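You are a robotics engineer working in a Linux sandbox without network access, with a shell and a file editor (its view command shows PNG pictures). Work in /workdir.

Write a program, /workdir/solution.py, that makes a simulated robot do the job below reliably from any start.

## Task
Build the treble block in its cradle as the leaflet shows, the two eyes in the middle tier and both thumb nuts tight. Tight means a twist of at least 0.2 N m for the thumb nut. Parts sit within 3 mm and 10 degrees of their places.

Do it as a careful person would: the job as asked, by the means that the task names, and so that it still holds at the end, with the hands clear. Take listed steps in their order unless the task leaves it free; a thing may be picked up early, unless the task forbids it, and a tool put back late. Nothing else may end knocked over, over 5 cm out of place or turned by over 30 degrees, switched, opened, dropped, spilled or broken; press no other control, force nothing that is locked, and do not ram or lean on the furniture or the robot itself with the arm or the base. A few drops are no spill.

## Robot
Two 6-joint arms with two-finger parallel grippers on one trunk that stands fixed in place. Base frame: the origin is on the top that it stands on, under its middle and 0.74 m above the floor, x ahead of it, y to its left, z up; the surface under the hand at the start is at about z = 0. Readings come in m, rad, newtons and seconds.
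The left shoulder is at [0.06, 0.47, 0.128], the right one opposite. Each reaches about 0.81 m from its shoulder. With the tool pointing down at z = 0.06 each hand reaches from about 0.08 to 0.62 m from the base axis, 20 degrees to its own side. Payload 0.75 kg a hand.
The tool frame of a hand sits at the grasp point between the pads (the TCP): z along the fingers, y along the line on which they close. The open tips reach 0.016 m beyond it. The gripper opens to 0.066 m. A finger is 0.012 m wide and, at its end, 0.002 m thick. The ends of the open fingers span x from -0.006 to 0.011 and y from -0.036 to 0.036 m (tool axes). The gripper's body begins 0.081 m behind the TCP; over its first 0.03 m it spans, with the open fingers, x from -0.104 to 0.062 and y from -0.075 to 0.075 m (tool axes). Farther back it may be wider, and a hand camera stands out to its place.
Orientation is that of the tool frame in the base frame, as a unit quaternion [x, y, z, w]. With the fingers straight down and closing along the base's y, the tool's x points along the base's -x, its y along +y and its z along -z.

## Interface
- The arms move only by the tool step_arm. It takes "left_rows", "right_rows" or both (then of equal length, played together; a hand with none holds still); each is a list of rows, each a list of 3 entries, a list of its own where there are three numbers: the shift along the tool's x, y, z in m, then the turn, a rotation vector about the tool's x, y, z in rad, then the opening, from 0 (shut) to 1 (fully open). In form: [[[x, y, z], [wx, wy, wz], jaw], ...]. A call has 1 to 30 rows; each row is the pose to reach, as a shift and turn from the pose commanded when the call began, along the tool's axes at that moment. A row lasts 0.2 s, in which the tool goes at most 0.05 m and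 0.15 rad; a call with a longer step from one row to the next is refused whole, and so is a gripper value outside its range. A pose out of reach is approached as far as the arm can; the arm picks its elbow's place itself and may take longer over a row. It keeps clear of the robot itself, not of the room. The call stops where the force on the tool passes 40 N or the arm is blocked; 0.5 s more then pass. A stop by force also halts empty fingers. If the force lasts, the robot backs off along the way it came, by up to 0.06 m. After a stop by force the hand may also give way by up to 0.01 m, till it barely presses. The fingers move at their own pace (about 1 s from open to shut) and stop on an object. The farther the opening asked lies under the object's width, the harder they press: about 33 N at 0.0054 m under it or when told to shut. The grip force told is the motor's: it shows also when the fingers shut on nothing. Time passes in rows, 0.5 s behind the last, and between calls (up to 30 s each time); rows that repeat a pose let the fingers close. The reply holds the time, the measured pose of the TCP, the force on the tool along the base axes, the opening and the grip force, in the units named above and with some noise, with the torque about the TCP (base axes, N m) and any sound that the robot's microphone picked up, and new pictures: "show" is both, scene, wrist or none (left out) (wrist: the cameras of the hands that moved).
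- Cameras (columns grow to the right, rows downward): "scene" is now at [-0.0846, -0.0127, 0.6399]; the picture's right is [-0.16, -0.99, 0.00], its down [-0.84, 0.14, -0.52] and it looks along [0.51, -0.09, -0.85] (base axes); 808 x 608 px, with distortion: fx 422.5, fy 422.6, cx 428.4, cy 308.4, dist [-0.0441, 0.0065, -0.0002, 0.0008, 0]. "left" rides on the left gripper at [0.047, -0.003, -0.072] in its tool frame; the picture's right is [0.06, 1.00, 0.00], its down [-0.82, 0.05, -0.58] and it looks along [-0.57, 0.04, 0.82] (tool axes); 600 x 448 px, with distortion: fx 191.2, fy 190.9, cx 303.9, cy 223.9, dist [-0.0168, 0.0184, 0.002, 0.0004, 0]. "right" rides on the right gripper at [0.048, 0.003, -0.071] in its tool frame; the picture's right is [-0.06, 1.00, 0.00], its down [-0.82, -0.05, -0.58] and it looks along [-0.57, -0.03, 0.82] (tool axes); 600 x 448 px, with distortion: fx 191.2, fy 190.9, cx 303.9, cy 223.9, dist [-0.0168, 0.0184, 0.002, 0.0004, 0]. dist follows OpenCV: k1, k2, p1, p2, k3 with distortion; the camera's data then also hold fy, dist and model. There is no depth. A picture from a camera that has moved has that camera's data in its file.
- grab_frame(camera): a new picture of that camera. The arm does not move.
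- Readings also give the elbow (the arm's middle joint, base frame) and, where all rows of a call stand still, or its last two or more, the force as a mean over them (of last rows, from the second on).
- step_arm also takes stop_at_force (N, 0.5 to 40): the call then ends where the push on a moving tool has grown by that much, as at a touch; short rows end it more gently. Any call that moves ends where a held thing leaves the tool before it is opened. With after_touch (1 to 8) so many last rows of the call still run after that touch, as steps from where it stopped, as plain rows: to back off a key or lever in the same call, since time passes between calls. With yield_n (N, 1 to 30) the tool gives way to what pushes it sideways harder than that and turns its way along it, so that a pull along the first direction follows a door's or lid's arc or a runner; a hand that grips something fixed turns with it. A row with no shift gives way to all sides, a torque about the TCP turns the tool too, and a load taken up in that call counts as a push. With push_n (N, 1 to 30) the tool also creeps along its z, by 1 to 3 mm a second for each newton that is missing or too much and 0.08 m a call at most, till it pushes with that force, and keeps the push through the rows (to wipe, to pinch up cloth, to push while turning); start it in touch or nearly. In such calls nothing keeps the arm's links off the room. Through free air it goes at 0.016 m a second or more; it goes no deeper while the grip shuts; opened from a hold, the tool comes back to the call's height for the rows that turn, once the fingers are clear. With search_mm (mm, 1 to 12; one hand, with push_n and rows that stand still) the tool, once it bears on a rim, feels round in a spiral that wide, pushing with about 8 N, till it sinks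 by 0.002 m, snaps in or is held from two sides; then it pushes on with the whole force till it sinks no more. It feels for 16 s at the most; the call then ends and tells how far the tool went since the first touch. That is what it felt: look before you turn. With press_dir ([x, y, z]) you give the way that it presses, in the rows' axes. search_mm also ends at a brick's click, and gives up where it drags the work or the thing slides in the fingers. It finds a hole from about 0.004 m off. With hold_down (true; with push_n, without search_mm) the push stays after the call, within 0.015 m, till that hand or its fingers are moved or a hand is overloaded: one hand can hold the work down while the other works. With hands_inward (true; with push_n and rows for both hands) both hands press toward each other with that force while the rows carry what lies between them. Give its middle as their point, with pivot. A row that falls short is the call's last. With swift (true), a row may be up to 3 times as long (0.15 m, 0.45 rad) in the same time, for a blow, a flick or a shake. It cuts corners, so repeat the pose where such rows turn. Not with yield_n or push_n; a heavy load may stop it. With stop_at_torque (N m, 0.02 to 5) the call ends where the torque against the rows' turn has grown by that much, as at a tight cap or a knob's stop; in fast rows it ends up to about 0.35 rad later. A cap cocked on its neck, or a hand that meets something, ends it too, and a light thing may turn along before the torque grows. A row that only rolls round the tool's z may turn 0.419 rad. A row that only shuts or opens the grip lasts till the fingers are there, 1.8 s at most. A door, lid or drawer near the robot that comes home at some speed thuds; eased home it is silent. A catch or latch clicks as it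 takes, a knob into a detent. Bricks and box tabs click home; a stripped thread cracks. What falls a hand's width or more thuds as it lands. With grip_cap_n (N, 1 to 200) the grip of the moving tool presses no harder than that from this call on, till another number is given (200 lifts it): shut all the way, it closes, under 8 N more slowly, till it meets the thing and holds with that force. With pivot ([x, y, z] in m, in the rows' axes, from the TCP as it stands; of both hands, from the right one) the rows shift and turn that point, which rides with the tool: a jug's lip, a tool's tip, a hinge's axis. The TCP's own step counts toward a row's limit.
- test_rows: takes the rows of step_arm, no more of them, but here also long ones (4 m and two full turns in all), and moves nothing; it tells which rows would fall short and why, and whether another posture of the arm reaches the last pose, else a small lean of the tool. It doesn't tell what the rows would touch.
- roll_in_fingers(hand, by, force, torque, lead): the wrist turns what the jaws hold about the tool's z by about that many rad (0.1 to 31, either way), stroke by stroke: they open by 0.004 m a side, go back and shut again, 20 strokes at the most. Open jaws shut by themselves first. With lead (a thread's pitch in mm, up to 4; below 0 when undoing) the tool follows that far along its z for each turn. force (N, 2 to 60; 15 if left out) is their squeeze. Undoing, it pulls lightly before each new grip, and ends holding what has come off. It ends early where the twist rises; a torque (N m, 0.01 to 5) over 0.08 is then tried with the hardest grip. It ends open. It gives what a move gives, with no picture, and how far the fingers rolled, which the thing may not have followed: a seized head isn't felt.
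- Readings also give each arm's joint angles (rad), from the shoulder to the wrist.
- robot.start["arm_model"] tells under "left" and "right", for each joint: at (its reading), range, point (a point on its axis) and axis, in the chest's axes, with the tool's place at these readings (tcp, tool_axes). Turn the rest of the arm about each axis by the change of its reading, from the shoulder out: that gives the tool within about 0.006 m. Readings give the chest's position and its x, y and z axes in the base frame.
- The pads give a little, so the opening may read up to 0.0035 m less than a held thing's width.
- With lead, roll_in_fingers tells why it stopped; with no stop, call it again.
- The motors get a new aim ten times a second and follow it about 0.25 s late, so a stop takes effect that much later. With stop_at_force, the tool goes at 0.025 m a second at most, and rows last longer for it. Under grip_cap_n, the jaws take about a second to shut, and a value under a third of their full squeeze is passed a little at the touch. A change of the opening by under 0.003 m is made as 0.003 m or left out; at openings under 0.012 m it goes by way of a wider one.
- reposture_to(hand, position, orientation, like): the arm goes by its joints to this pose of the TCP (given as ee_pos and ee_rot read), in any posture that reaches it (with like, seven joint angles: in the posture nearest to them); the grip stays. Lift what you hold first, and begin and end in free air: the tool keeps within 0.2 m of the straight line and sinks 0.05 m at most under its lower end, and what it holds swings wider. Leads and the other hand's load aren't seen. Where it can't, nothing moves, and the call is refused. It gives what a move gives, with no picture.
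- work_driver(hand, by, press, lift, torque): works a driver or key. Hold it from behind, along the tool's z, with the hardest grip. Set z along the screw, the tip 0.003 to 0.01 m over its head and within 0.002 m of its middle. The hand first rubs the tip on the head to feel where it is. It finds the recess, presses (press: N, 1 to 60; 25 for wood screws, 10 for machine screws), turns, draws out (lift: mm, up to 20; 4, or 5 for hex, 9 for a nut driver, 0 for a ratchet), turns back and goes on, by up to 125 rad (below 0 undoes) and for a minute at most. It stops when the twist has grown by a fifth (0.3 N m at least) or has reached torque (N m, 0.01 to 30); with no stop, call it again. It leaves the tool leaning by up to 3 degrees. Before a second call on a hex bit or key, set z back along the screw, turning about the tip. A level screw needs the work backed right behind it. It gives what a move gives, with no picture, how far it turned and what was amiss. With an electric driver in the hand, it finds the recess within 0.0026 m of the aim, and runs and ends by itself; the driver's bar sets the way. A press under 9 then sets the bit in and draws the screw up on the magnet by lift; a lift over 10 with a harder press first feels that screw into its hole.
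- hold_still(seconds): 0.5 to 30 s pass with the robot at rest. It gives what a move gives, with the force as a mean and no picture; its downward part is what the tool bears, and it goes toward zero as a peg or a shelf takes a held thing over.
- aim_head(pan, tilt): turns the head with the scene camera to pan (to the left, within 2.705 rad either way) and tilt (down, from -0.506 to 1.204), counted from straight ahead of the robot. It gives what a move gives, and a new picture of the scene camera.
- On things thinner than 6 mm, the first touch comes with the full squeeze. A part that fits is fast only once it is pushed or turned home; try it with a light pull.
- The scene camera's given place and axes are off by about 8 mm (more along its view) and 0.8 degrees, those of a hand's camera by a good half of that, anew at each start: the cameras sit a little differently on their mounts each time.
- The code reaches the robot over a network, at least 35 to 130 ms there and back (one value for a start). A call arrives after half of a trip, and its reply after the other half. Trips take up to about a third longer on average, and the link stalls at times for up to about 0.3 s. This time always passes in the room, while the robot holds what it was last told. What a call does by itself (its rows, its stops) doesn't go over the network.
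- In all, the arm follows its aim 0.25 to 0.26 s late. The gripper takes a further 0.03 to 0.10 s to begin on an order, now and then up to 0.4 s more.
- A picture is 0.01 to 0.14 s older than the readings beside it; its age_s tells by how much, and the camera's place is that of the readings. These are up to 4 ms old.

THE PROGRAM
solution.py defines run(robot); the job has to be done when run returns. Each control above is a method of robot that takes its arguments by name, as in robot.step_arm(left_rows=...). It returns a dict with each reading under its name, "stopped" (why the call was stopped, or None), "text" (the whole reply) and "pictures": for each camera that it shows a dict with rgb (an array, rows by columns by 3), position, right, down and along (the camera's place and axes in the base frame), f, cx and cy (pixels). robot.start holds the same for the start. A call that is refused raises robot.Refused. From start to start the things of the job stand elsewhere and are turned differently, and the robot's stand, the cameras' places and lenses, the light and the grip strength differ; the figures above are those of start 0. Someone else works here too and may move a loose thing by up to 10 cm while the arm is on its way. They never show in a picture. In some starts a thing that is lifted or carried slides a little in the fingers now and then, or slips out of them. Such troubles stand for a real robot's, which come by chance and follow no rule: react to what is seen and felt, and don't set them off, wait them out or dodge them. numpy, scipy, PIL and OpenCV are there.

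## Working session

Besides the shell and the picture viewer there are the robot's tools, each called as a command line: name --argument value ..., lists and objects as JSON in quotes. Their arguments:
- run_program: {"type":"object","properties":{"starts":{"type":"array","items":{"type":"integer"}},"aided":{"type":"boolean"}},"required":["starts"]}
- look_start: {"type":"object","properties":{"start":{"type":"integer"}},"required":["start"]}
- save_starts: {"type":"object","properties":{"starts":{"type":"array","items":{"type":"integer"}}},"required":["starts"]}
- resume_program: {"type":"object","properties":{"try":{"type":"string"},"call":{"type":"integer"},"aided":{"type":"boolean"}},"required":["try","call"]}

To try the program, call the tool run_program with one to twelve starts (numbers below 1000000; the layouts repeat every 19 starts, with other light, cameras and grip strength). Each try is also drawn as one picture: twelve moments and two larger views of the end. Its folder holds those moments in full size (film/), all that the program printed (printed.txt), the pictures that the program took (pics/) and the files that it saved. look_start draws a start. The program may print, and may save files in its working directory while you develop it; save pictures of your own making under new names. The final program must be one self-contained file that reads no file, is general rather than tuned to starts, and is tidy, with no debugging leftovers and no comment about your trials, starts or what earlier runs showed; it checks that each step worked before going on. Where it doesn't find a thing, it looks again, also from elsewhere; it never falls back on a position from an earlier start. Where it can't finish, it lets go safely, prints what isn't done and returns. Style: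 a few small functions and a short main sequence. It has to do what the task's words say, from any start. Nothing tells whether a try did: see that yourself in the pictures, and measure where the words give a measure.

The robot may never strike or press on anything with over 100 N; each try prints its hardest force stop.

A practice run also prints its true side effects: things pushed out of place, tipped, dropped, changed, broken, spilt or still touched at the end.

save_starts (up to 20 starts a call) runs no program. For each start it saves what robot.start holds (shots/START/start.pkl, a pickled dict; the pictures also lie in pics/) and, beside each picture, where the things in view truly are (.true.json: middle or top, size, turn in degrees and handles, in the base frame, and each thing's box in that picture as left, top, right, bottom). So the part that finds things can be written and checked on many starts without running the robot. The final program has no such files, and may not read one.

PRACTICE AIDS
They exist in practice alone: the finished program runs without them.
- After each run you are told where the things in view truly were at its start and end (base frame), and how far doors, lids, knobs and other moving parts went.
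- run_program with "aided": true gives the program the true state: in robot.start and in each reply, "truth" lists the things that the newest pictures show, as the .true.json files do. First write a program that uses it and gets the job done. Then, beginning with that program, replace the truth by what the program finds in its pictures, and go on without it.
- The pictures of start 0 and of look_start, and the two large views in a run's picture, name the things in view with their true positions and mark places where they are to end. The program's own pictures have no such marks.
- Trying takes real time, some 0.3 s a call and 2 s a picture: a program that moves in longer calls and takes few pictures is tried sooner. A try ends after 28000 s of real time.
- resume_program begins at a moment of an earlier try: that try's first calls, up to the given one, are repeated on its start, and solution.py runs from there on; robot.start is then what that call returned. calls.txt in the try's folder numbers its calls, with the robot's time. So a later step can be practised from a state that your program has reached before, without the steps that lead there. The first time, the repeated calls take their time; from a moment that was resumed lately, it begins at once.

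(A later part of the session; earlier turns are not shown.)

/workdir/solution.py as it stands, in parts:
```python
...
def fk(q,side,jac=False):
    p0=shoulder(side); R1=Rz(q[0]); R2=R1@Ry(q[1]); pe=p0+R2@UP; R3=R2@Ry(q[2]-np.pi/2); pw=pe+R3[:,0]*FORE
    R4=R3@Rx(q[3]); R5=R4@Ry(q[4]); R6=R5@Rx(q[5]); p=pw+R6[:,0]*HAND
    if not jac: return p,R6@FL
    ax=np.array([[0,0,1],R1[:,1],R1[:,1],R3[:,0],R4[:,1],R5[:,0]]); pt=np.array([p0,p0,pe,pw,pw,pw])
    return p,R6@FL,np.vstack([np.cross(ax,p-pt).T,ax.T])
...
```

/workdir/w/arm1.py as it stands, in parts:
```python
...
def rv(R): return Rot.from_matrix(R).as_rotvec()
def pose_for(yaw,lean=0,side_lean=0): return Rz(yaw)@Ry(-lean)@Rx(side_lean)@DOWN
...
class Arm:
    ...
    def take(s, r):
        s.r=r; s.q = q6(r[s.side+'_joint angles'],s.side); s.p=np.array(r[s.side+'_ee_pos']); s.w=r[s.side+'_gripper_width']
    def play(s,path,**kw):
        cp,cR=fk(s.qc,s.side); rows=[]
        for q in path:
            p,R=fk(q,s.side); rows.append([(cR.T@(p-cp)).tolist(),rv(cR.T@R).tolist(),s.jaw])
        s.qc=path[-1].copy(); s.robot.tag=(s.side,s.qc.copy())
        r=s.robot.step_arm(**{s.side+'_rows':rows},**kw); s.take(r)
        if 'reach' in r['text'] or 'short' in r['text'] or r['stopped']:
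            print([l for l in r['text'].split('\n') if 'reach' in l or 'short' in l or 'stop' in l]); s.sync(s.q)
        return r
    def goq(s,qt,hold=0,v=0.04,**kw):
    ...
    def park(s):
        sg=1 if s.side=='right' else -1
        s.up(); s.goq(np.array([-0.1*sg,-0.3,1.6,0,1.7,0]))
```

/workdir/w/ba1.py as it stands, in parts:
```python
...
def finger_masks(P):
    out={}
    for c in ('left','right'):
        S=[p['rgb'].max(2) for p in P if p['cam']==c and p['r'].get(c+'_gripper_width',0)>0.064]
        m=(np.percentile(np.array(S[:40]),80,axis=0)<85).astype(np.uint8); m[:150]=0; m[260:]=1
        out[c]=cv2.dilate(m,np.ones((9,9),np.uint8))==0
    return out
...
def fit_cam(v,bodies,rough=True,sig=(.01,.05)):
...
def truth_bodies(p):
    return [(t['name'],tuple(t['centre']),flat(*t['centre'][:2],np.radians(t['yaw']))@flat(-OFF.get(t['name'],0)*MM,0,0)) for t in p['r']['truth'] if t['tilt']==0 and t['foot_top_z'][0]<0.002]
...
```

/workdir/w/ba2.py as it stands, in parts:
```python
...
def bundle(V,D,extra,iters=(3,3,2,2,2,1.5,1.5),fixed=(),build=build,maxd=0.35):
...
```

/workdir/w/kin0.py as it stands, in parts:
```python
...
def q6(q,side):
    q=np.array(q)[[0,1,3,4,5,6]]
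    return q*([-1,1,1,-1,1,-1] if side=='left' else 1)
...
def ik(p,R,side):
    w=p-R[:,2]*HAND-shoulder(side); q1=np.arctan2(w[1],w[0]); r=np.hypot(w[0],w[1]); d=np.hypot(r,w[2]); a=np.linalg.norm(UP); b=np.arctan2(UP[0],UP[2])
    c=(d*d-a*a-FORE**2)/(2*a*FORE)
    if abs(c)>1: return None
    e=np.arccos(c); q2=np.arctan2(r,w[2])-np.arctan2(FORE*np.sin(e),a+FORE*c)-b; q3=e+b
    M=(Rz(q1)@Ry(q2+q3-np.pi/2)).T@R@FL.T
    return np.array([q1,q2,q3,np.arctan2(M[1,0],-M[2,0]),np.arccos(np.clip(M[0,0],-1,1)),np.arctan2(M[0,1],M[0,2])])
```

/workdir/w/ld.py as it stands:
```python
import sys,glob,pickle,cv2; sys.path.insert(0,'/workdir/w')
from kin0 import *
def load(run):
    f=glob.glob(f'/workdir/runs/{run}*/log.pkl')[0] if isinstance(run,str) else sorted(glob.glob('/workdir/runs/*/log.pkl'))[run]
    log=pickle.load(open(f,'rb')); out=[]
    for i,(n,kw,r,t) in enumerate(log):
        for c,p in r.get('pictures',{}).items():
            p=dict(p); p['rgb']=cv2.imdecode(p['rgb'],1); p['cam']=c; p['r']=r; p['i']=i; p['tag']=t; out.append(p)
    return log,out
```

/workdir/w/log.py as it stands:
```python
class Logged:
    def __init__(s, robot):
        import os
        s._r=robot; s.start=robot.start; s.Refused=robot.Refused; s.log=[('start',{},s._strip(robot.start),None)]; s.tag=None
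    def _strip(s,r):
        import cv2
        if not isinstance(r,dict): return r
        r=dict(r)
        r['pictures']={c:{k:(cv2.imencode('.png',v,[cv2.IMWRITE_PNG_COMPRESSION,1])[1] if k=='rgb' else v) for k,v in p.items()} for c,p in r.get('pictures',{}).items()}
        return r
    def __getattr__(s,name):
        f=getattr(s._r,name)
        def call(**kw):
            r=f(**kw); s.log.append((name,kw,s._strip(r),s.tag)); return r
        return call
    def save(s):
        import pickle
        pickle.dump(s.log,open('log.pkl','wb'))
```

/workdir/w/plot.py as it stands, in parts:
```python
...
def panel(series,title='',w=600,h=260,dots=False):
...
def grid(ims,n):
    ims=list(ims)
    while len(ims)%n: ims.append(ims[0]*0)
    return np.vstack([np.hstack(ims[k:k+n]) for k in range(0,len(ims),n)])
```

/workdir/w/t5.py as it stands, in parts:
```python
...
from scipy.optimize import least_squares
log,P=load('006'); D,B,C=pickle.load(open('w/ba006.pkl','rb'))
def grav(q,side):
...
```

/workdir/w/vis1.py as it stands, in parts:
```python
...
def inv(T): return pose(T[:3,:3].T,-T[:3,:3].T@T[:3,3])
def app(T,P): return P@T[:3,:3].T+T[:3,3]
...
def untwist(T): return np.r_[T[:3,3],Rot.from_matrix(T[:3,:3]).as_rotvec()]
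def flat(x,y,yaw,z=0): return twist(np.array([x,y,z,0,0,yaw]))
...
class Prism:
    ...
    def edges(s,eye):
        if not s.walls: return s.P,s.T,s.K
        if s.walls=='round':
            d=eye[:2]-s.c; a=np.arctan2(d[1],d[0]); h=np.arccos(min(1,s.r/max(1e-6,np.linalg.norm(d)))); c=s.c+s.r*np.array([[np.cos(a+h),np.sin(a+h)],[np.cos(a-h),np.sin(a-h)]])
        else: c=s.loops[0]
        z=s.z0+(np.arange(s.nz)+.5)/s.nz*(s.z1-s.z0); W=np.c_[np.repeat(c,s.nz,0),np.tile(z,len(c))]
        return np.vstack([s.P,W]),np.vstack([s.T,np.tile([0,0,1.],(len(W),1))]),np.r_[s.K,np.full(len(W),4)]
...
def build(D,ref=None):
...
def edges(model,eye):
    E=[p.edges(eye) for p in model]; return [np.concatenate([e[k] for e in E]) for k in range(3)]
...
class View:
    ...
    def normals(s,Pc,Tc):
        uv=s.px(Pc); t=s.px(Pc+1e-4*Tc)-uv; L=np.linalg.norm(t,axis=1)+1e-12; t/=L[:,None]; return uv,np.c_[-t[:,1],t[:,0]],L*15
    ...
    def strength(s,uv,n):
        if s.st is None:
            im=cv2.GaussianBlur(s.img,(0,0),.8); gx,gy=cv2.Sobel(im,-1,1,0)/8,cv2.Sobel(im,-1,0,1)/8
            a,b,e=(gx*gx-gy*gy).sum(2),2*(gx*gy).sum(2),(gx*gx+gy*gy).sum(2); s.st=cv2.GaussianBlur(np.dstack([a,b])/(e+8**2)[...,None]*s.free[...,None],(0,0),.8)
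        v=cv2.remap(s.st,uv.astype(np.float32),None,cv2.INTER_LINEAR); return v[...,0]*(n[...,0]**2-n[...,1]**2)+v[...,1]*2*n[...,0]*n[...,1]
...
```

```bash
cd /workdir
cat > w/t6.py <<'EOF'
from ba2 import *
log,P=load('007'); D=pickle.load(open('w/ba006.pkl','rb'))[0]; M=build(D); F=finger_masks(P); V=[]
for k,p in enumerate(P):
    if p['cam']=='scene' or p['r'][p['cam']+'_gripper_width']<0.064: continue
    v=View(p); v.free=F[p['cam']]; v.k=k
    v.s=fit_cam(v,[(M[n],T) for n,c,T in truth_bodies(p)]); V.append(v)
print(np.round([v.s for v in V],2))
v=View(P[3]); v.s=fit_cam(v,[],rough=False)
best=[]
for x in np.arange(.36,.42,.003):
  for y in np.arange(-.06,.02,.003):
    for yaw in (88,90,92):
        sc=0
        for v in V[4:20:8]:
            T=inv(v.T)@flat(x,y,np.radians(yaw)); Pm,Tm,K=edges(M['cradle'],inv(T)[:3,3]); k=np.nonzero(K==0)[0][::4]
            uv,n,L=v.normals(app(T,Pm[k]),Tm[k]@T[:3,:3].T); sc+=v.strength(uv[None],n[None]).mean()
        best.append((sc,x,y,yaw))
print(max(best)); sc,x,y,yaw=max(best)
extra=[('cradle',0,flat(x,y,np.radians(yaw)))]
for v in V: v.s=fit_cam(v,[(M[n],T) for n,c,T in truth_bodies(v.pic)+extra])
B=bundle(V,D,extra,iters=(3,2,2,1.5),maxd=.4)
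print([(v.k,round(float(v.good/v.n),2)) for v in V if v.good<.55*v.n]); print(untwist(B['cradle',0]))
pickle.dump((D,B,{v.k:(v.T,v.H,v.good/max(v.n,1),v.nb) for v in V}),open('w/ba007.pkl','wb'))
EOF
time python3 w/t6.py; sed -i "s/load('006'); D,B,C=pickle.load(open('w\/ba006.pkl','rb'))/load('007'); D,B,C=pickle.load(open('w\/ba007.pkl','rb'))/" w/t5.py; python3 w/t5.py
```

```text
[0.44 0.81 0.63 0.63 0.67 0.67 0.7  0.72 0.56 0.7  0.67 0.58 0.69 0.73 0.75 0.65 0.64 0.5  0.71 0.62 0.58 0.62 0.75 0.64 0.69 0.64 0.73 0.76 0.72 0.57 0.72 0.48 0.77
 0.73 0.62 0.83 0.68 0.76 0.65 0.8  0.81 0.86 0.87 0.77 0.78 0.64 0.75 0.79 0.86 0.75 0.85 0.6  0.84 0.67 0.63 0.79 0.8  0.8  0.55 0.87 0.54 0.78 0.74 0.66 0.66 0.81
 0.88 0.81 0.   0.4  0.59 0.36 0.54 0.44 0.41 0.42 0.41 0.41 0.52 0.57 0.47 0.37 0.49 0.44 0.66 0.43 0.45 0.52 0.47 0.54 0.68 0.45 0.52 0.47 0.48 0.46 0.45 0.47 0.4
 0.61 0.44 0.72 0.77 0.89 0.66 0.83 0.67 0.86 0.49 0.87 0.4  0.77 0.81 0.79 0.79 0.46 0.73 0.75 0.8  0.67 0.87 0.89 0.74 0.46 0.79 0.66 0.87 0.69 0.53 0.47 0.43 0.51
 0.6  0.47 0.65 0.46]
(np.float64(1.101718053826716), np.float64(0.39), np.float64(-0.020999999999999963), 90)
{'a': 62.89, 'b': 29.01, 'e': 2.78, 'bx': 46.02, 'ph': 4.92, 'pc': 6.37, 'pt': 9.09, 'sx': 34.18, 'sh': 4.95, 'st': 16.64, 'sa': 61.33, 'sb': 28.62, 'lx': 80.13, 'lo': 20.63, 'li': 13.16, 'lz0': 3.0, 'lz1': 11.92, 'mx': 72.99, 'mo': 12.17, 'mi': 7.07, 'mz0': 3.0, 'mz1': 13.49, 'bo': 9.57, 'bi': 6.6, 'bt': 15.79, 'so': 25.83, 'si': 10.76, 'sht': 15.73, 'ta': 55.52, 'tb': 10.59, 'te': 7.2, 'tz0': 9.8, 'tz1': 14.04, 'kt': 10.39, 'kb': 4.44, 'kz': 93.23, 'kr': 2.94, 'kz2': 106.24, 'kp': 5.85, 'kpz': 93.72, 'no': 12.62, 'ni': 3.29, 'nt': 13.85, 'ca': 90.0, 'cb': 54.97, 'cz': 11.44, 'ga': 63.77, 'gb': 29.78, 'gx0': 30.12, 'gx1': 80.05, 'gy':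 35.86, 'gz': 17.96, 'wx': 75.12, 'wy': 44.2, 'wr': 3.68}
{'block par0': 0.95, 'block par1': 0.79, 'block par2': 0.9, 'block she0': 0.64, 'block she1': 0.87, 'block she2': 0.71, 'bolted ch0': 0.92, 'bolted ch1': 0.92, 'bolted ch4': 0.92, 'cradle0': 0.84, 'cradle1': 0.74, 'large eye0': 0.6, 'large eye1': 0.84, 'large eye2': 0.55, 'sheave bu0': 0.58, 'sheave bu1': 0.81, 'sheave bu2': 0.56, 'sheave bu4': 0.73, 'small eye0': 0.78, 'small eye1': 0.69, 'small eye2': 0.36, 'strapped 0': 0.8, 'strapped 1': 0.78, 'strapped 2': 0.76, 'wooden sp0': 0.65, 'wooden sp1': 0.56, 'wooden sp2': 0.38}
[(87, 0.33), (88, 0.37), (90, 0.34), (92, 0.44), (103, 0.33)]
[ 0.3902 -0.0199  0.      0.      0.      1.5711]
left 65 hand-eye spread [0.494  0.3614 0.4008 1.5008 1.1206 0.9077] [ 0.0475 -0.0026 -0.0715 -0.4899 -0.462   1.4587]
[0, 0, 0, 0] 54 res mm/mrad [0.2 0.3 0.3 1.2 1.2 0.7]
     [-1.7  5.4  7.8  1.9  4.1  1.2] [  6.    4.5  -5.  -11.9   8.1 -36.1]
[1, 0, 0, 0] 51 res mm/mrad [0.2 0.3 0.2 1.3 1.3 0.8]
     [-1.7  5.6  7.5  2.1  3.9  1.4] [  6.    6.7 -14.4 -12.    7.8 -36.3] [ 0.  -0.2  2.7 -3.  -2.3 10.1]
[0, 1, 0, 0] 53 res mm/mrad [0.3 0.3 0.3 1.3 1.  0.8]
     [-1.7  5.4  7.8  1.9  4.1  1.3] [  6.    4.5  -5.  -11.9   8.1 -36.1] [-0.   0.1 -0.1  0.  -0.2 -0.1]
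[0, 0, 1, 0] 53 res mm/mrad [0.2 0.3 0.3 1.3 1.3 0.8]
     [-1.7  5.5  7.8  2.   4.   1.3] [  6.    2.3  -2.5 -11.9   7.9 -36.2] [-0.   2.3 -2.5 -0.1  0.2  0.9]
[1, 1, 1, 0] 50 res mm/mrad [0.3 0.3 0.2 1.2 1.1 0.8]
     [-1.7  5.6  7.5  2.1  4.   1.4] [  6.    3.3  -7.3 -12.    7.7 -36.2] [-0.  -0.2  2.8 -3.6 -3.   1.2] [-0.   0.1 -0.1  0.  -0.3 -0.1] [-0.   3.3 -7.3  0.1  0.2  0.6]
[1, 1, 1, 1] 43 res mm/mrad [0.2 0.2 0.3 1.2 0.8 0.9]
     [-1.7  4.9  8.7  2.1  3.8  1.4] [  4.3   6.   -6.1 -12.    6.1 -38.5] [-0.  -0.1  2.9  2.   1.5  1.4] [-0.   0.  -0.1 -0.  -0.2 -0.1] [-0.   6.  -6.1  0.2 -0.1  0.8] [ 1.5 -0.3  4.2 -6.5 -5.3 -0.6]
right 62 hand-eye spread [0.6 0.7 0.6 1.2 1.1 1. ] [ 0.   0.  -0.1 -0.5 -0.5  1.6]
[0, 0, 0, 0] 157 res mm/mrad [0.8 1.2 0.4 2.2 2.1 1.9]
     [-0.3 -4.7 -5.9 -1.7  1.   3.2] [-20.3 -13.7  16.4  61.2 -20.1   8. ]
[1, 0, 0, 0] 118 res mm/mrad [0.6 0.7 0.7 2.5 1.8 1.7]
     [-0.1 -5.3 -4.3 -2.1  1.2  2.5] [-20.1 -28.1  27.8  60.5 -19.5   8.9] [ -0.    1.4  -2.5  12.6   5.1 -42.3]
[0, 1, 0, 0] 155 res mm/mrad [0.8 1.2 0.5 2.  2.3 1.7]
     [-0.3 -4.8 -5.9 -1.6  1.   3.2] [-20.4 -13.8  16.2  61.2 -19.9   8. ] [-0.2  0.  -0.  -0.3 -0.4 -0.1]
[0, 0, 1, 0] 155 res mm/mrad [0.8 1.2 0.5 2.2 1.9 1.6]
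     [-0.3 -4.8 -6.  -2.   0.9  3.1] [-20.5  -6.8   8.2  61.3 -19.3   7.9] [ 0.  -6.8  8.2  0.4 -1.  -2.9]
[1, 1, 1, 0] 116 res mm/mrad [0.6 0.7 0.7 2.5 1.9 1.8]
     [-0.1 -5.4 -4.3 -2.1  1.2  2.5] [-20.2 -14.   13.1  60.4 -19.6   8.9] [ 0.   1.3 -2.   9.5  3.9  0.4] [-0.1  0.1 -0.  -0.1 -0.3 -0.1] [  0.  -14.   13.1   0.4   0.3  -3.1]
[1, 1, 1, 1] 54 res mm/mrad [0.4 0.4 0.3 1.9 1.4 0.8]
     [ 0.2 -3.7 -5.6 -0.6  0.5  0.9] [-15.9  -4.8   2.1  59.1 -12.3  13. ] [ 0.   0.1 -1.5 -7.6 -1.6  2.5] [-0.1  0.1 -0.  -0.1 -0.2 -0.1] [-0.  -4.8  2.1  0.2  0.5 -0.2] [-1.2 -3.5 -2.4  0.3  3.4 -1.4]
real	0m47.789s
user	0m47.036s
sys	0m1.581s
```

```bash
cd /workdir
cat w/kin0.py w/log.py w/arm1.py > solution.py; cat >> solution.py <<'EOF'
def run(robot):
    robot=Logged(robot)
    try: main(robot)
    finally: robot.save()
def main(robot):
    rng=np.random.default_rng(1); out=[]
    A={s:Arm(robot,s) for s in ('left','right')}
    for a in A.values(): a.park()
    a=A['right']
    q0=ik(np.r_[.39,-.02,0.16],pose_for(0.98,0.4),'right'); print(q0); a.goq(q0)
    half=np.array([3.5,19,4,4,4.5,4])*1e-3; mid=np.array([0,25,4,0,6.5,0])*1e-3
    for n,hold in ((1,0),(1,3),(3,0),(3,3),(8,3)):
        for i in range(14):
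            sg=rng.choice([-1,1],6); qc=q0+rng.normal(size=6)*.005; b=qc-sg*(2*half+.02)
            a.play([b]*3+[b+(qc-b)*k/n for k in range(1,n+1)]+[qc]*hold); q1=a.q.copy()
            a.play([qc]*3); out.append(('ramp',n,hold,sg,q1-qc,a.q-qc))
    for rows in (1,2):
        for i in range(50):
            c=a.q-mid; a.play([c]*2); q1=a.q.copy(); sg=np.sign(q0-a.q+rng.normal(size=6)*.01); amp=sg*(half+rng.uniform(-.003,.014,6))
            a.play([c+amp]*rows+[c]*2); out.append(('pulse',rows,amp,a.q-q1,q1-c))
    for i in range(10):
        off=rng.uniform(-1,1,6)*half; c=a.q-mid+off; a.play([c]); q1=a.q.copy(); a.take(robot.hold_still(seconds=6)); out.append(('creep',q1-c,a.q-q1))
    import pickle; pickle.dump(out,open('out.pkl','wb'))
EOF
```

```text
(no output)
```

run_program --starts '[4]'

```text
start 4: the program crashed; ended at 39 s after 18 calls; force stops 0; side effects: none; picture: runs/008_start4/film.png
truly, at the start (base frame, m): bolted cheek middle [0.453, 0.21, 0.054], turned 56.0 degrees; wooden spacer middle [0.219, 0.405, 0.009], turned 115.0 degrees; wooden spacer middle [0.235, -0.009, 0.009], turned 28.0 degrees; sheave bush middle [0.111, 0.096, 0.008], turned 167.0 degrees; block sheave middle [0.303, 0.24, 0.008], turned 20.0 degrees; block partition middle [0.198, 0.13, 0.005], turned -67.0 degrees; large eye spacer middle [0.486, 0.346, 0.009], turned 142.0 degrees; small eye spacer middle [0.504, 0.462, 0.009], turned -20.0 degrees; sheave bush middle [0.491, 0.104, 0.008], turned 79.0 degrees; block sheave middle [0.378, -0.187, 0.008], turned -102.0 degrees; block partition middle [0.172, -0.271, 0.005], turned -127.0 degrees; wooden spacer middle [0.367, 0.486, 0.009], turned 50.0 degrees; wooden spacer middle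 [0.109, 0.276, 0.009], turned 144.0 degrees; sheave bush middle [0.444, -0.163, 0.008], turned 140.0 degrees; block sheave middle [0.373, -0.078, 0.008], turned -128.0 degrees; strapped cheek middle [0.333, 0.367, 0.007], turned 6.0 degrees
truly, at the end (base frame, m): bolted cheek middle [0.453, 0.21, 0.054], turned 56.0 degrees; wooden spacer middle [0.219, 0.405, 0.009], turned 115.0 degrees; wooden spacer middle [0.235, -0.009, 0.009], turned 28.0 degrees; sheave bush middle [0.111, 0.096, 0.008], turned 167.0 degrees; block sheave middle [0.303, 0.24, 0.008], turned 20.0 degrees; block partition middle [0.198, 0.13, 0.005], turned -67.0 degrees; large eye spacer middle [0.486, 0.346, 0.009], turned 142.0 degrees; small eye spacer middle [0.504, 0.462, 0.009], turned -20.0 degrees; sheave bush middle [0.491, 0.104, 0.008], turned 79.0 degrees; block sheave middle [0.378, -0.187, 0.008], turned -102.0 degrees; block partition middle [0.172, -0.271, 0.005], turned -127.0 degrees; wooden spacer middle [0.367, 0.486, 0.009], turned 50.0 degrees; wooden spacer middle [0.109, 0.276, 0.009], turned 144.0 degrees; sheave bush middle [0.444, -0.163, 0.008], turned 140.0 degrees; block sheave middle [0.373, -0.078, 0.008], turned -128.0 degrees; strapped cheek middle [0.333, 0.367, 0.007], turned 6.0 degrees
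[ 0.9313  0.4408  1.2302  0.0216  1.0712 -0.0553]
Traceback (most recent call last):
  File "solution.py", line 98, in run
    try: main(robot)
         ~~~~^^^^^^^
  File "solution.py", line 110, in main
    a.play([b]*3+[b+(qc-b)*k/n for k in range(1,n+1)]+[qc]*hold); q1=a.q.copy()
    ~~~~~~^^^^^^^^^^^^^^^^^^^^^^^^^^^^^^^^^^^^^^^^^^^^^^^^^^^^^^
  File "solution.py", line 64, in play
    r=s.robot.step_arm(**{s.side+'_rows':rows},**kw); s.take(r)
  File "solution.py", line 40, in call
    r=f(**kw); s.log.append((name,kw,s._strip(r),s.tag)); return r
Refused: row 4 steps farther than a row can; nothing moved
```

```bash
cd /workdir; cat > w/t7.py <<'EOF'
from ld import *; from plot import *
out=pickle.load(open(sorted(glob.glob('runs/*/out.pkl'))[-1],'rb')); np.set_printoptions(precision=1)
for key in ((1,0),(1,3),(3,0),(3,3),(8,3)):
    O=[o for o in out if o[0]=='ramp' and o[1:3]==key]; S=np.array([o[3] for o in O]); E=np.array([o[4] for o in O])*1e3; E2=np.array([o[5] for o in O])*1e3
    m=lambda E,s:np.array([E[S[:,j]==s,j].mean() for j in range(6)])
    print(key,'up',m(E,1),'dn',m(E,-1),'sd',(E-np.where(S>0,m(E,1),m(E,-1))).std(0),'later',((E2-E)*S).mean(0),(E2-E).std(0))
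ims=[]
for j in range(6):
    ims.append(panel([([o[2][j]*1e3 for o in out if o[0]=='pulse' and o[1]==r],[o[3][j]*1e3 for o in out if o[0]=='pulse' and o[1]==r]) for r in (1,2)],f'j{j} pulse -> move',w=520,h=280,dots=True))
for j in range(6):
    ims.append(panel([([o[1][j]*1e3 for o in out if o[0]=='creep'],[o[2][j]*1e3 for o in out if o[0]=='creep'])],f'j{j} lag -> creep 6s',w=520,h=160,dots=True))
cv2.imwrite('w/a.png',np.vstack([grid(ims[:6],3),grid(ims[6:],3)]))
EOF
python3 w/t7.py
```

```text
Traceback (most recent call last):
  File "/workdir/w/t7.py", line 2, in <module>
    out=pickle.load(open(sorted(glob.glob('runs/*/out.pkl'))[-1],'rb')); np.set_printoptions(precision=1)
                         ~~~~~~~~~~~~~~~~~~~~~~~~~~~~~~~~~~~^^^^
IndexError: list index out of range
```

View /workdir/w/a.png

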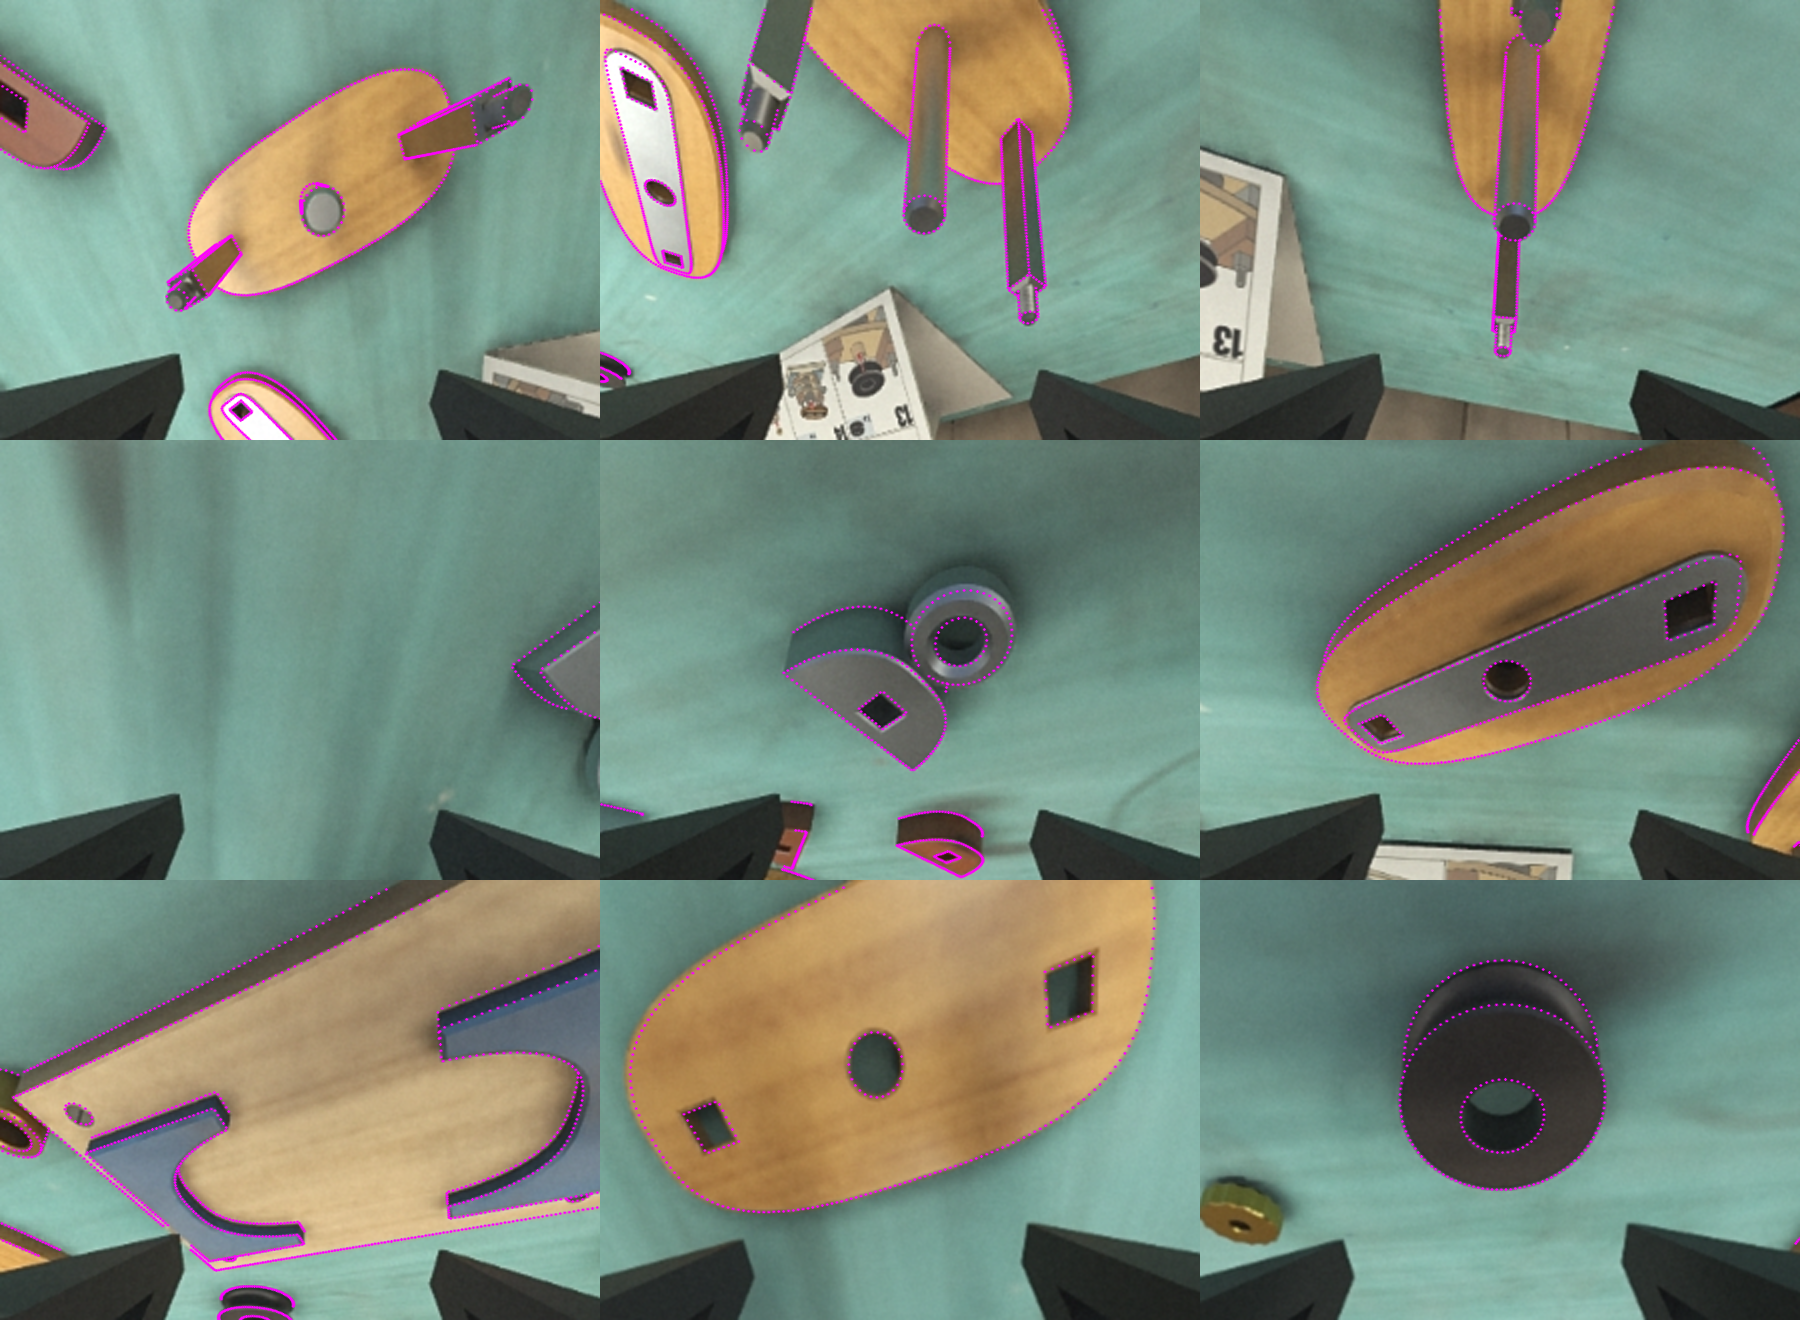

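```bash
cd /workdir; python3 - <<'EOF'
for f in ('w/arm1.py','solution.py'):
    s=open(f).read()
    s=s.replace("""        cp,cR=fk(s.qc,s.side); rows=[]
""","""        cp,cR=fk(s.qc,s.side); rows=[]; fine=[s.qc]
        for q in path:
            b=fine[-1]; (p0,R0),(p1,R1)=fk(b,s.side),fk(q,s.side); n=max(1,int(np.ceil(max(np.linalg.norm(p1-p0)/.048,np.linalg.norm(rv(R0.T@R1))/.147))))
            fine+=[b+(q-b)*k/n for k in range(1,n+1)]
        path=fine[1:]
""")
    open(f,'w').write(s)
EOF
```

```text
(no output)
```

run_program --starts '[4]'

```text
start 4: the program ran to its end; ended at 561 s after 367 calls; force stops 0; side effects: none; picture: runs/009_start4/film.png
truly, at the start (base frame, m): bolted cheek middle [0.453, 0.21, 0.054], turned 56.0 degrees; wooden spacer middle [0.219, 0.405, 0.009], turned 115.0 degrees; wooden spacer middle [0.235, -0.009, 0.009], turned 28.0 degrees; sheave bush middle [0.111, 0.096, 0.008], turned 167.0 degrees; block sheave middle [0.303, 0.24, 0.008], turned 20.0 degrees; block partition middle [0.198, 0.13, 0.005], turned -67.0 degrees; large eye spacer middle [0.486, 0.346, 0.009], turned 142.0 degrees; small eye spacer middle [0.504, 0.462, 0.009], turned -20.0 degrees; sheave bush middle [0.491, 0.104, 0.008], turned 79.0 degrees; block sheave middle [0.378, -0.187, 0.008], turned -102.0 degrees; block partition middle [0.172, -0.271, 0.005], turned -127.0 degrees; wooden spacer middle [0.367, 0.486, 0.009], turned 50.0 degrees; wooden spacer middle [0.109, 0.276, 0.009], turned 144.0 degrees; sheave bush middle [0.444, -0.163, 0.008], turned 140.0 degrees; block sheave middle [0.373, -0.078, 0.008], turned -128.0 degrees; strapped cheek middle [0.333, 0.367, 0.007], turned 6.0 degrees
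truly, at the end (base frame, m): bolted cheek middle [0.453, 0.21, 0.054], turned 56.0 degrees; wooden spacer middle [0.219, 0.405, 0.009], turned 115.0 degrees; wooden spacer middle [0.235, -0.009, 0.009], turned 28.0 degrees; sheave bush middle [0.111, 0.096, 0.008], turned 167.0 degrees; block sheave middle [0.303, 0.24, 0.008], turned 20.0 degrees; block partition middle [0.198, 0.13, 0.005], turned -67.0 degrees; large eye spacer middle [0.486, 0.346, 0.009], turned 142.0 degrees; small eye spacer middle [0.504, 0.462, 0.009], turned -20.0 degrees; sheave bush middle [0.491, 0.104, 0.008], turned 79.0 degrees; block sheave middle [0.378, -0.187, 0.008], turned -102.0 degrees; block partition middle [0.172, -0.271, 0.005], turned -127.0 degrees; wooden spacer middle [0.367, 0.486, 0.009], turned 50.0 degrees; wooden spacer middle [0.109, 0.276, 0.009], turned 144.0 degrees; sheave bush middle [0.444, -0.163, 0.008], turned 140.0 degrees; block sheave middle [0.373, -0.078, 0.008], turned -128.0 degrees; strapped cheek middle [0.333, 0.367, 0.007], turned 6.0 degrees
[ 0.9313  0.4408  1.2302  0.0216  1.0712 -0.0553]
```

```bash
cd /workdir; python3 w/t7.py
```

```text
(1, 0) up [-2.8  5.  -4.4 -4.7 -1.6 -5.5] dn [ 2.5 47.7 16.9  1.3  6.   3.4] sd [1.2 2.3 3.5 2.7 2.8 3.2] later [0.5 1.7 2.6 2.  1.8 1.9] [0.9 2.4 3.2 2.8 2.6 2.7]
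(1, 3) up [-1.4  6.4 -2.3 -3.3  0.8 -2.2] dn [ 2.7 44.6 14.4  0.8  4.4  2.3] sd [1.2 2.3 4.7 2.1 3.1 3.6] later [0.1 0.1 1.4 0.  0.1 0. ] [0.3 0.5 1.6 0.  0.6 0. ]
(3, 0) up [-3.   4.7  0.1 -1.  -4.2 -5.1] dn [ 3.  45.6 15.1  0.8  6.4  3.4] sd [1.5 1.7 2.7 2.4 2.8 3. ] later [0.9 1.  1.9 0.9 1.5 0.4] [1.2 1.7 2.5 1.1 2.8 1.1]
(3, 3) up [-2.2  5.9 -3.9 -1.3 -0.4 -2.2] dn [ 2.4 46.1 15.   0.8  6.3  1.1] sd [0.9 1.9 2.9 2.1 2.4 3.4] later [0.1 0.9 1.4 0.  0.1 0. ] [0.5 1.2 1.3 0.  0.3 0. ]
(8, 3) up [-1.2  6.1 -1.6 -1.3 -0.3 -1.9] dn [ 1.7 46.1 13.4  0.4  4.9  2.4] sd [1.  1.9 2.3 2.5 2.5 3.6] later [0.1 0.6 0.7 0.  0.1 0.1] [0.5 1.1 1.1 0.  0.6 0.3]
```

View /workdir/w/a.png

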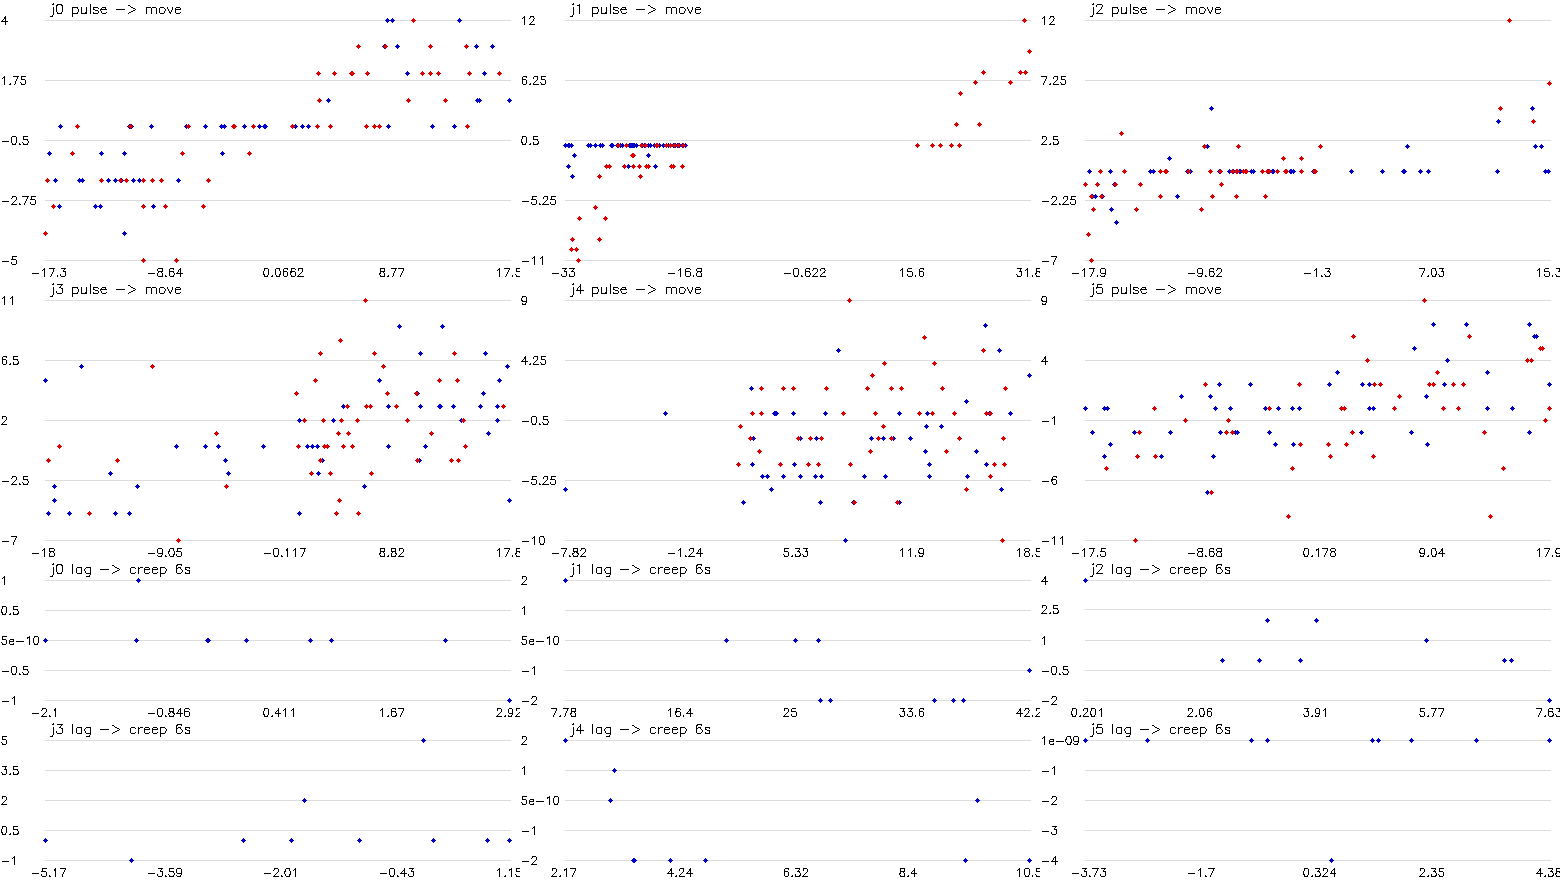

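```bash
cd /workdir; cat > w/t8.py <<'EOF'
from ld import *; from plot import *
log,P=load('009'); np.set_printoptions(precision=1)
L=[(t[1],r,n) for n,kw,r,t in log if t and t[0]=='right'][3:]
q=np.array([q6(r['right_joint angles'],'right') for a,r,n in L]); qc=np.array([a for a,r,n in L])
Pp=np.array([r['right_ee_pos'] for a,r,n in L])
qi=np.array([ik(np.array(r['right_ee_pos']),Rot.from_quat(r['right_ee_rot']).as_matrix(),'right') for a,r,n in L])
print('q-qi sd',(q-qi).std(0)*1e3, 'pos',(np.array([fk(x,'right')[0] for x in q])-Pp).std(0)*1e3)
for j in range(6):
    u,c=np.unique(np.round(q[:,j]*1e3).astype(int),return_counts=True); k=np.argmax(c); print(j,dict(zip(u[max(0,k-9):k+9].tolist(),c[max(0,k-9):k+9].tolist())))
for i in range(len(L)-20,len(L)): print(L[i][2][:4],(q[i]-q[i-1])*1e3,(qc[i]-qc[i-1])*1e3,(Pp[i]-Pp[i-1])*1e3,(fk(q[i],'right')[0]-fk(q[i-1],'right')[0])*1e3)
E=(q-qc)[57:141:2]; out=pickle.load(open('runs/009_start4/out.pkl','rb'))
O=[o for o in out if o[0]=='ramp']; S=np.array([o[3] for o in O]); E=np.array([o[5] for o in O]); X=np.c_[np.ones(len(S)),S]; C=np.linalg.lstsq(X,E,rcond=None)[0]; print(C*1e3); R=E-X@C
np.set_printoptions(precision=2); print(R.std(0)*1e3); print(np.corrcoef(R.T)); J=fk(q[50],'right',True)[2]; print((R@J.T).std(0)*1e3, np.sqrt((J**2)@R.var(0))*1e3)
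EOF
python3 w/t8.py
```

```text
q-qi sd [0.7 0.9 1.5 1.4 1.6 1.6] pos [0.3 0.3 0.4]
0 {920: 4, 922: 2, 923: 2, 925: 16, 927: 37, 929: 59, 930: 79, 932: 59, 934: 35, 935: 34, 937: 9, 939: 18, 941: 1, 942: 2, 944: 4}
1 {471: 6, 473: 4, 475: 4, 476: 2, 478: 15, 480: 16, 482: 5, 483: 10, 485: 19, 487: 27, 489: 16, 490: 8, 492: 15, 494: 9, 496: 18, 497: 10, 499: 3, 501: 1}
2 {1229: 9, 1230: 13, 1232: 34, 1234: 31, 1236: 17, 1237: 19, 1239: 19, 1241: 18, 1243: 26, 1244: 47, 1246: 25, 1248: 17, 1250: 16, 1251: 18, 1253: 13, 1255: 12, 1257: 2}
3 {5: 7, 7: 13, 9: 22, 10: 23, 12: 27, 14: 22, 16: 34, 17: 16, 19: 38, 21: 46, 23: 21, 24: 39, 26: 20, 28: 8, 30: 1, 33: 2, 38: 2}
4 {1056: 3, 1059: 2, 1061: 3, 1063: 2, 1065: 12, 1066: 5, 1068: 14, 1070: 13, 1072: 13, 1073: 20, 1075: 20, 1077: 11, 1079: 11, 1080: 3, 1082: 4, 1084: 7, 1086: 5, 1089: 2}
5 {-73: 5, -72: 3, -70: 7, -68: 18, -66: 23, -65: 13, -63: 25, -61: 19, -59: 25, -58: 33, -56: 26, -54: 33, -52: 30, -51: 23, -49: 25, -47: 17, -45: 16, -44: 2}
step [ 2.  0.  0. -6.  2.  4.] [ 3.1 -8.5 -3.  -0.  -4.8 -1.1] [-0.5 -0.1 -0.3] [-0.5 -0.  -0.3]
hold [ 1.  0.  0. -1. -2.  0.] [0. 0. 0. 0. 0. 0.] [0.  0.2 0.9] [-0.2  0.5  0.2]
step [0. 0. 0. 0. 0. 0.] [-1.1 -0.9  1.4 -3.2  3.9  1.8] [0.  0.1 0.1] [0. 0. 0.]
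hold [ 0. -2.  1.  0. -2.  0.] [0. 0. 0. 0. 0. 0.] [-0.1 -0.2  0.1] [0. 0. 1.]
step [ 0.  0.  0.  0. -1.  0.] [  3.1 -11.1   6.5  -3.   -3.7   2.1] [0.  0.2 0. ] [0.1 0.1 0.1]
hold [ 0. -2.  4.  0. -2.  0.] [0. 0. 0. 0. 0. 0.] [-0.9  0.   0.3] [-0.3 -0.5 -0.2]
step [ 0. -2.  0.  0. -4.  5.] [-5.  12.8 -3.4  1.  -4.1  2.8] [0.5 0.1 0.4] [0.3 0.4 1.7]
hold [-1.  0. -2.  0.  2.  0.] [0. 0. 0. 0. 0. 0.] [ 0.9 -0.4  0.9] [ 0.5 -0.3  0.6]
step [ 0.  0.  0. -4. -3.  0.] [ -0.3 -22.4   2.6  -1.4  -1.9  -0.6] [0.4 0.2 0.5] [0.7 0.  0.4]
hold [ 0. -1.  0.  0.  1.  0.] [0. 0. 0. 0. 0. 0.] [ 0.3 -0.6  1.6] [-0.1 -0.2  0.5]
step [ 1. -2.  0. -3.  0.  3.] [ 3.6  1.9 -0.9 -0.3  1.1  0.6] [-0.3  0.2  0.1] [-0.2  0.   1.2]
hold [ 0. -2.  2.  0.  0.  0.] [0. 0. 0. 0. 0. 0.] [-0.6  0.   0.9] [-0.3 -0.4  0.4]
step [ 0.  0.  0.  1. -1.  0.] [ 0.  27.4 -1.  -2.5 -1.4  8.1] [-0.1  0.3  0. ] [-0.   0.2  0.1]
hold [ 0.  2.  0.  2. -2.  0.] [0. 0. 0. 0. 0. 0.] [ 0.1  0.1 -0.8] [ 0.   0.5 -0.9]
step [ 0.  0.  0. -2.  0.  0.] [ -0.4 -16.9   3.3  -0.8  -9.1  -3.2] [ 0.2 -0.1  0.1] [ 0.2 -0.2 -0. ]
hold [ 0. -2.  0.  0. -2.  0.] [0. 0. 0. 0. 0. 0.] [0.4 0.2 0.8] [0.1 0.1 1.5]
step [0. 0. 0. 0. 0. 0.] [-0.7 -0.1  1.2 -1.7 -1.1  2.1] [0. 0. 0.] [0. 0. 0.]
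hold [0. 0. 0. 0. 0. 0.] [0. 0. 0. 0. 0. 0.] [ 0.2 -0.1  0.5] [0. 0. 0.]
step [ 2.  0.  0. -1.  0. -3.] [  3.9 -10.3  -0.7  -0.1   4.9  -6.2] [-1.2  0.8 -0.1] [-0.9  0.6 -0. ]
hold [ 0. -2.  2.  5. -2. -4.] [0. 0. 0. 0. 0. 0.] [-0.6  0.3  0.8] [-0.7  0.3  0.6]
[[  0.2  26.1   5.8  -0.7   2.5  -0.2]
 [ -1.9   0.2  -0.7  -0.    0.5   0.1]
 [  0.1 -19.4   0.5  -0.2  -0.6   0.3]
 [  0.1   0.5  -7.    0.   -0.2   0.3]
 [ -0.1  -0.1   0.2  -1.3   0.4  -0.1]
 [ -0.3   0.1  -0.6   1.1  -2.5  -1.2]
 [ -0.    0.3  -0.6   0.5   0.3  -2.5]]
[1.1  1.87 2.88 2.2  2.5  3.23]
[[ 1.    0.05 -0.01 -0.69  0.15  0.68]
 [ 0.05  1.   -0.82  0.02  0.64  0.14]
 [-0.01 -0.82  1.    0.04 -0.75 -0.04]
 [-0.69  0.02  0.04  1.   -0.11 -0.59]
 [ 0.15  0.64 -0.75 -0.11  1.    0.07]
 [ 0.68  0.14 -0.04 -0.59  0.07  1.  ]]
[0.48 0.42 0.61 1.97 1.92 2.31] [0.77 0.79 1.48 3.69 3.22 3.26]
```

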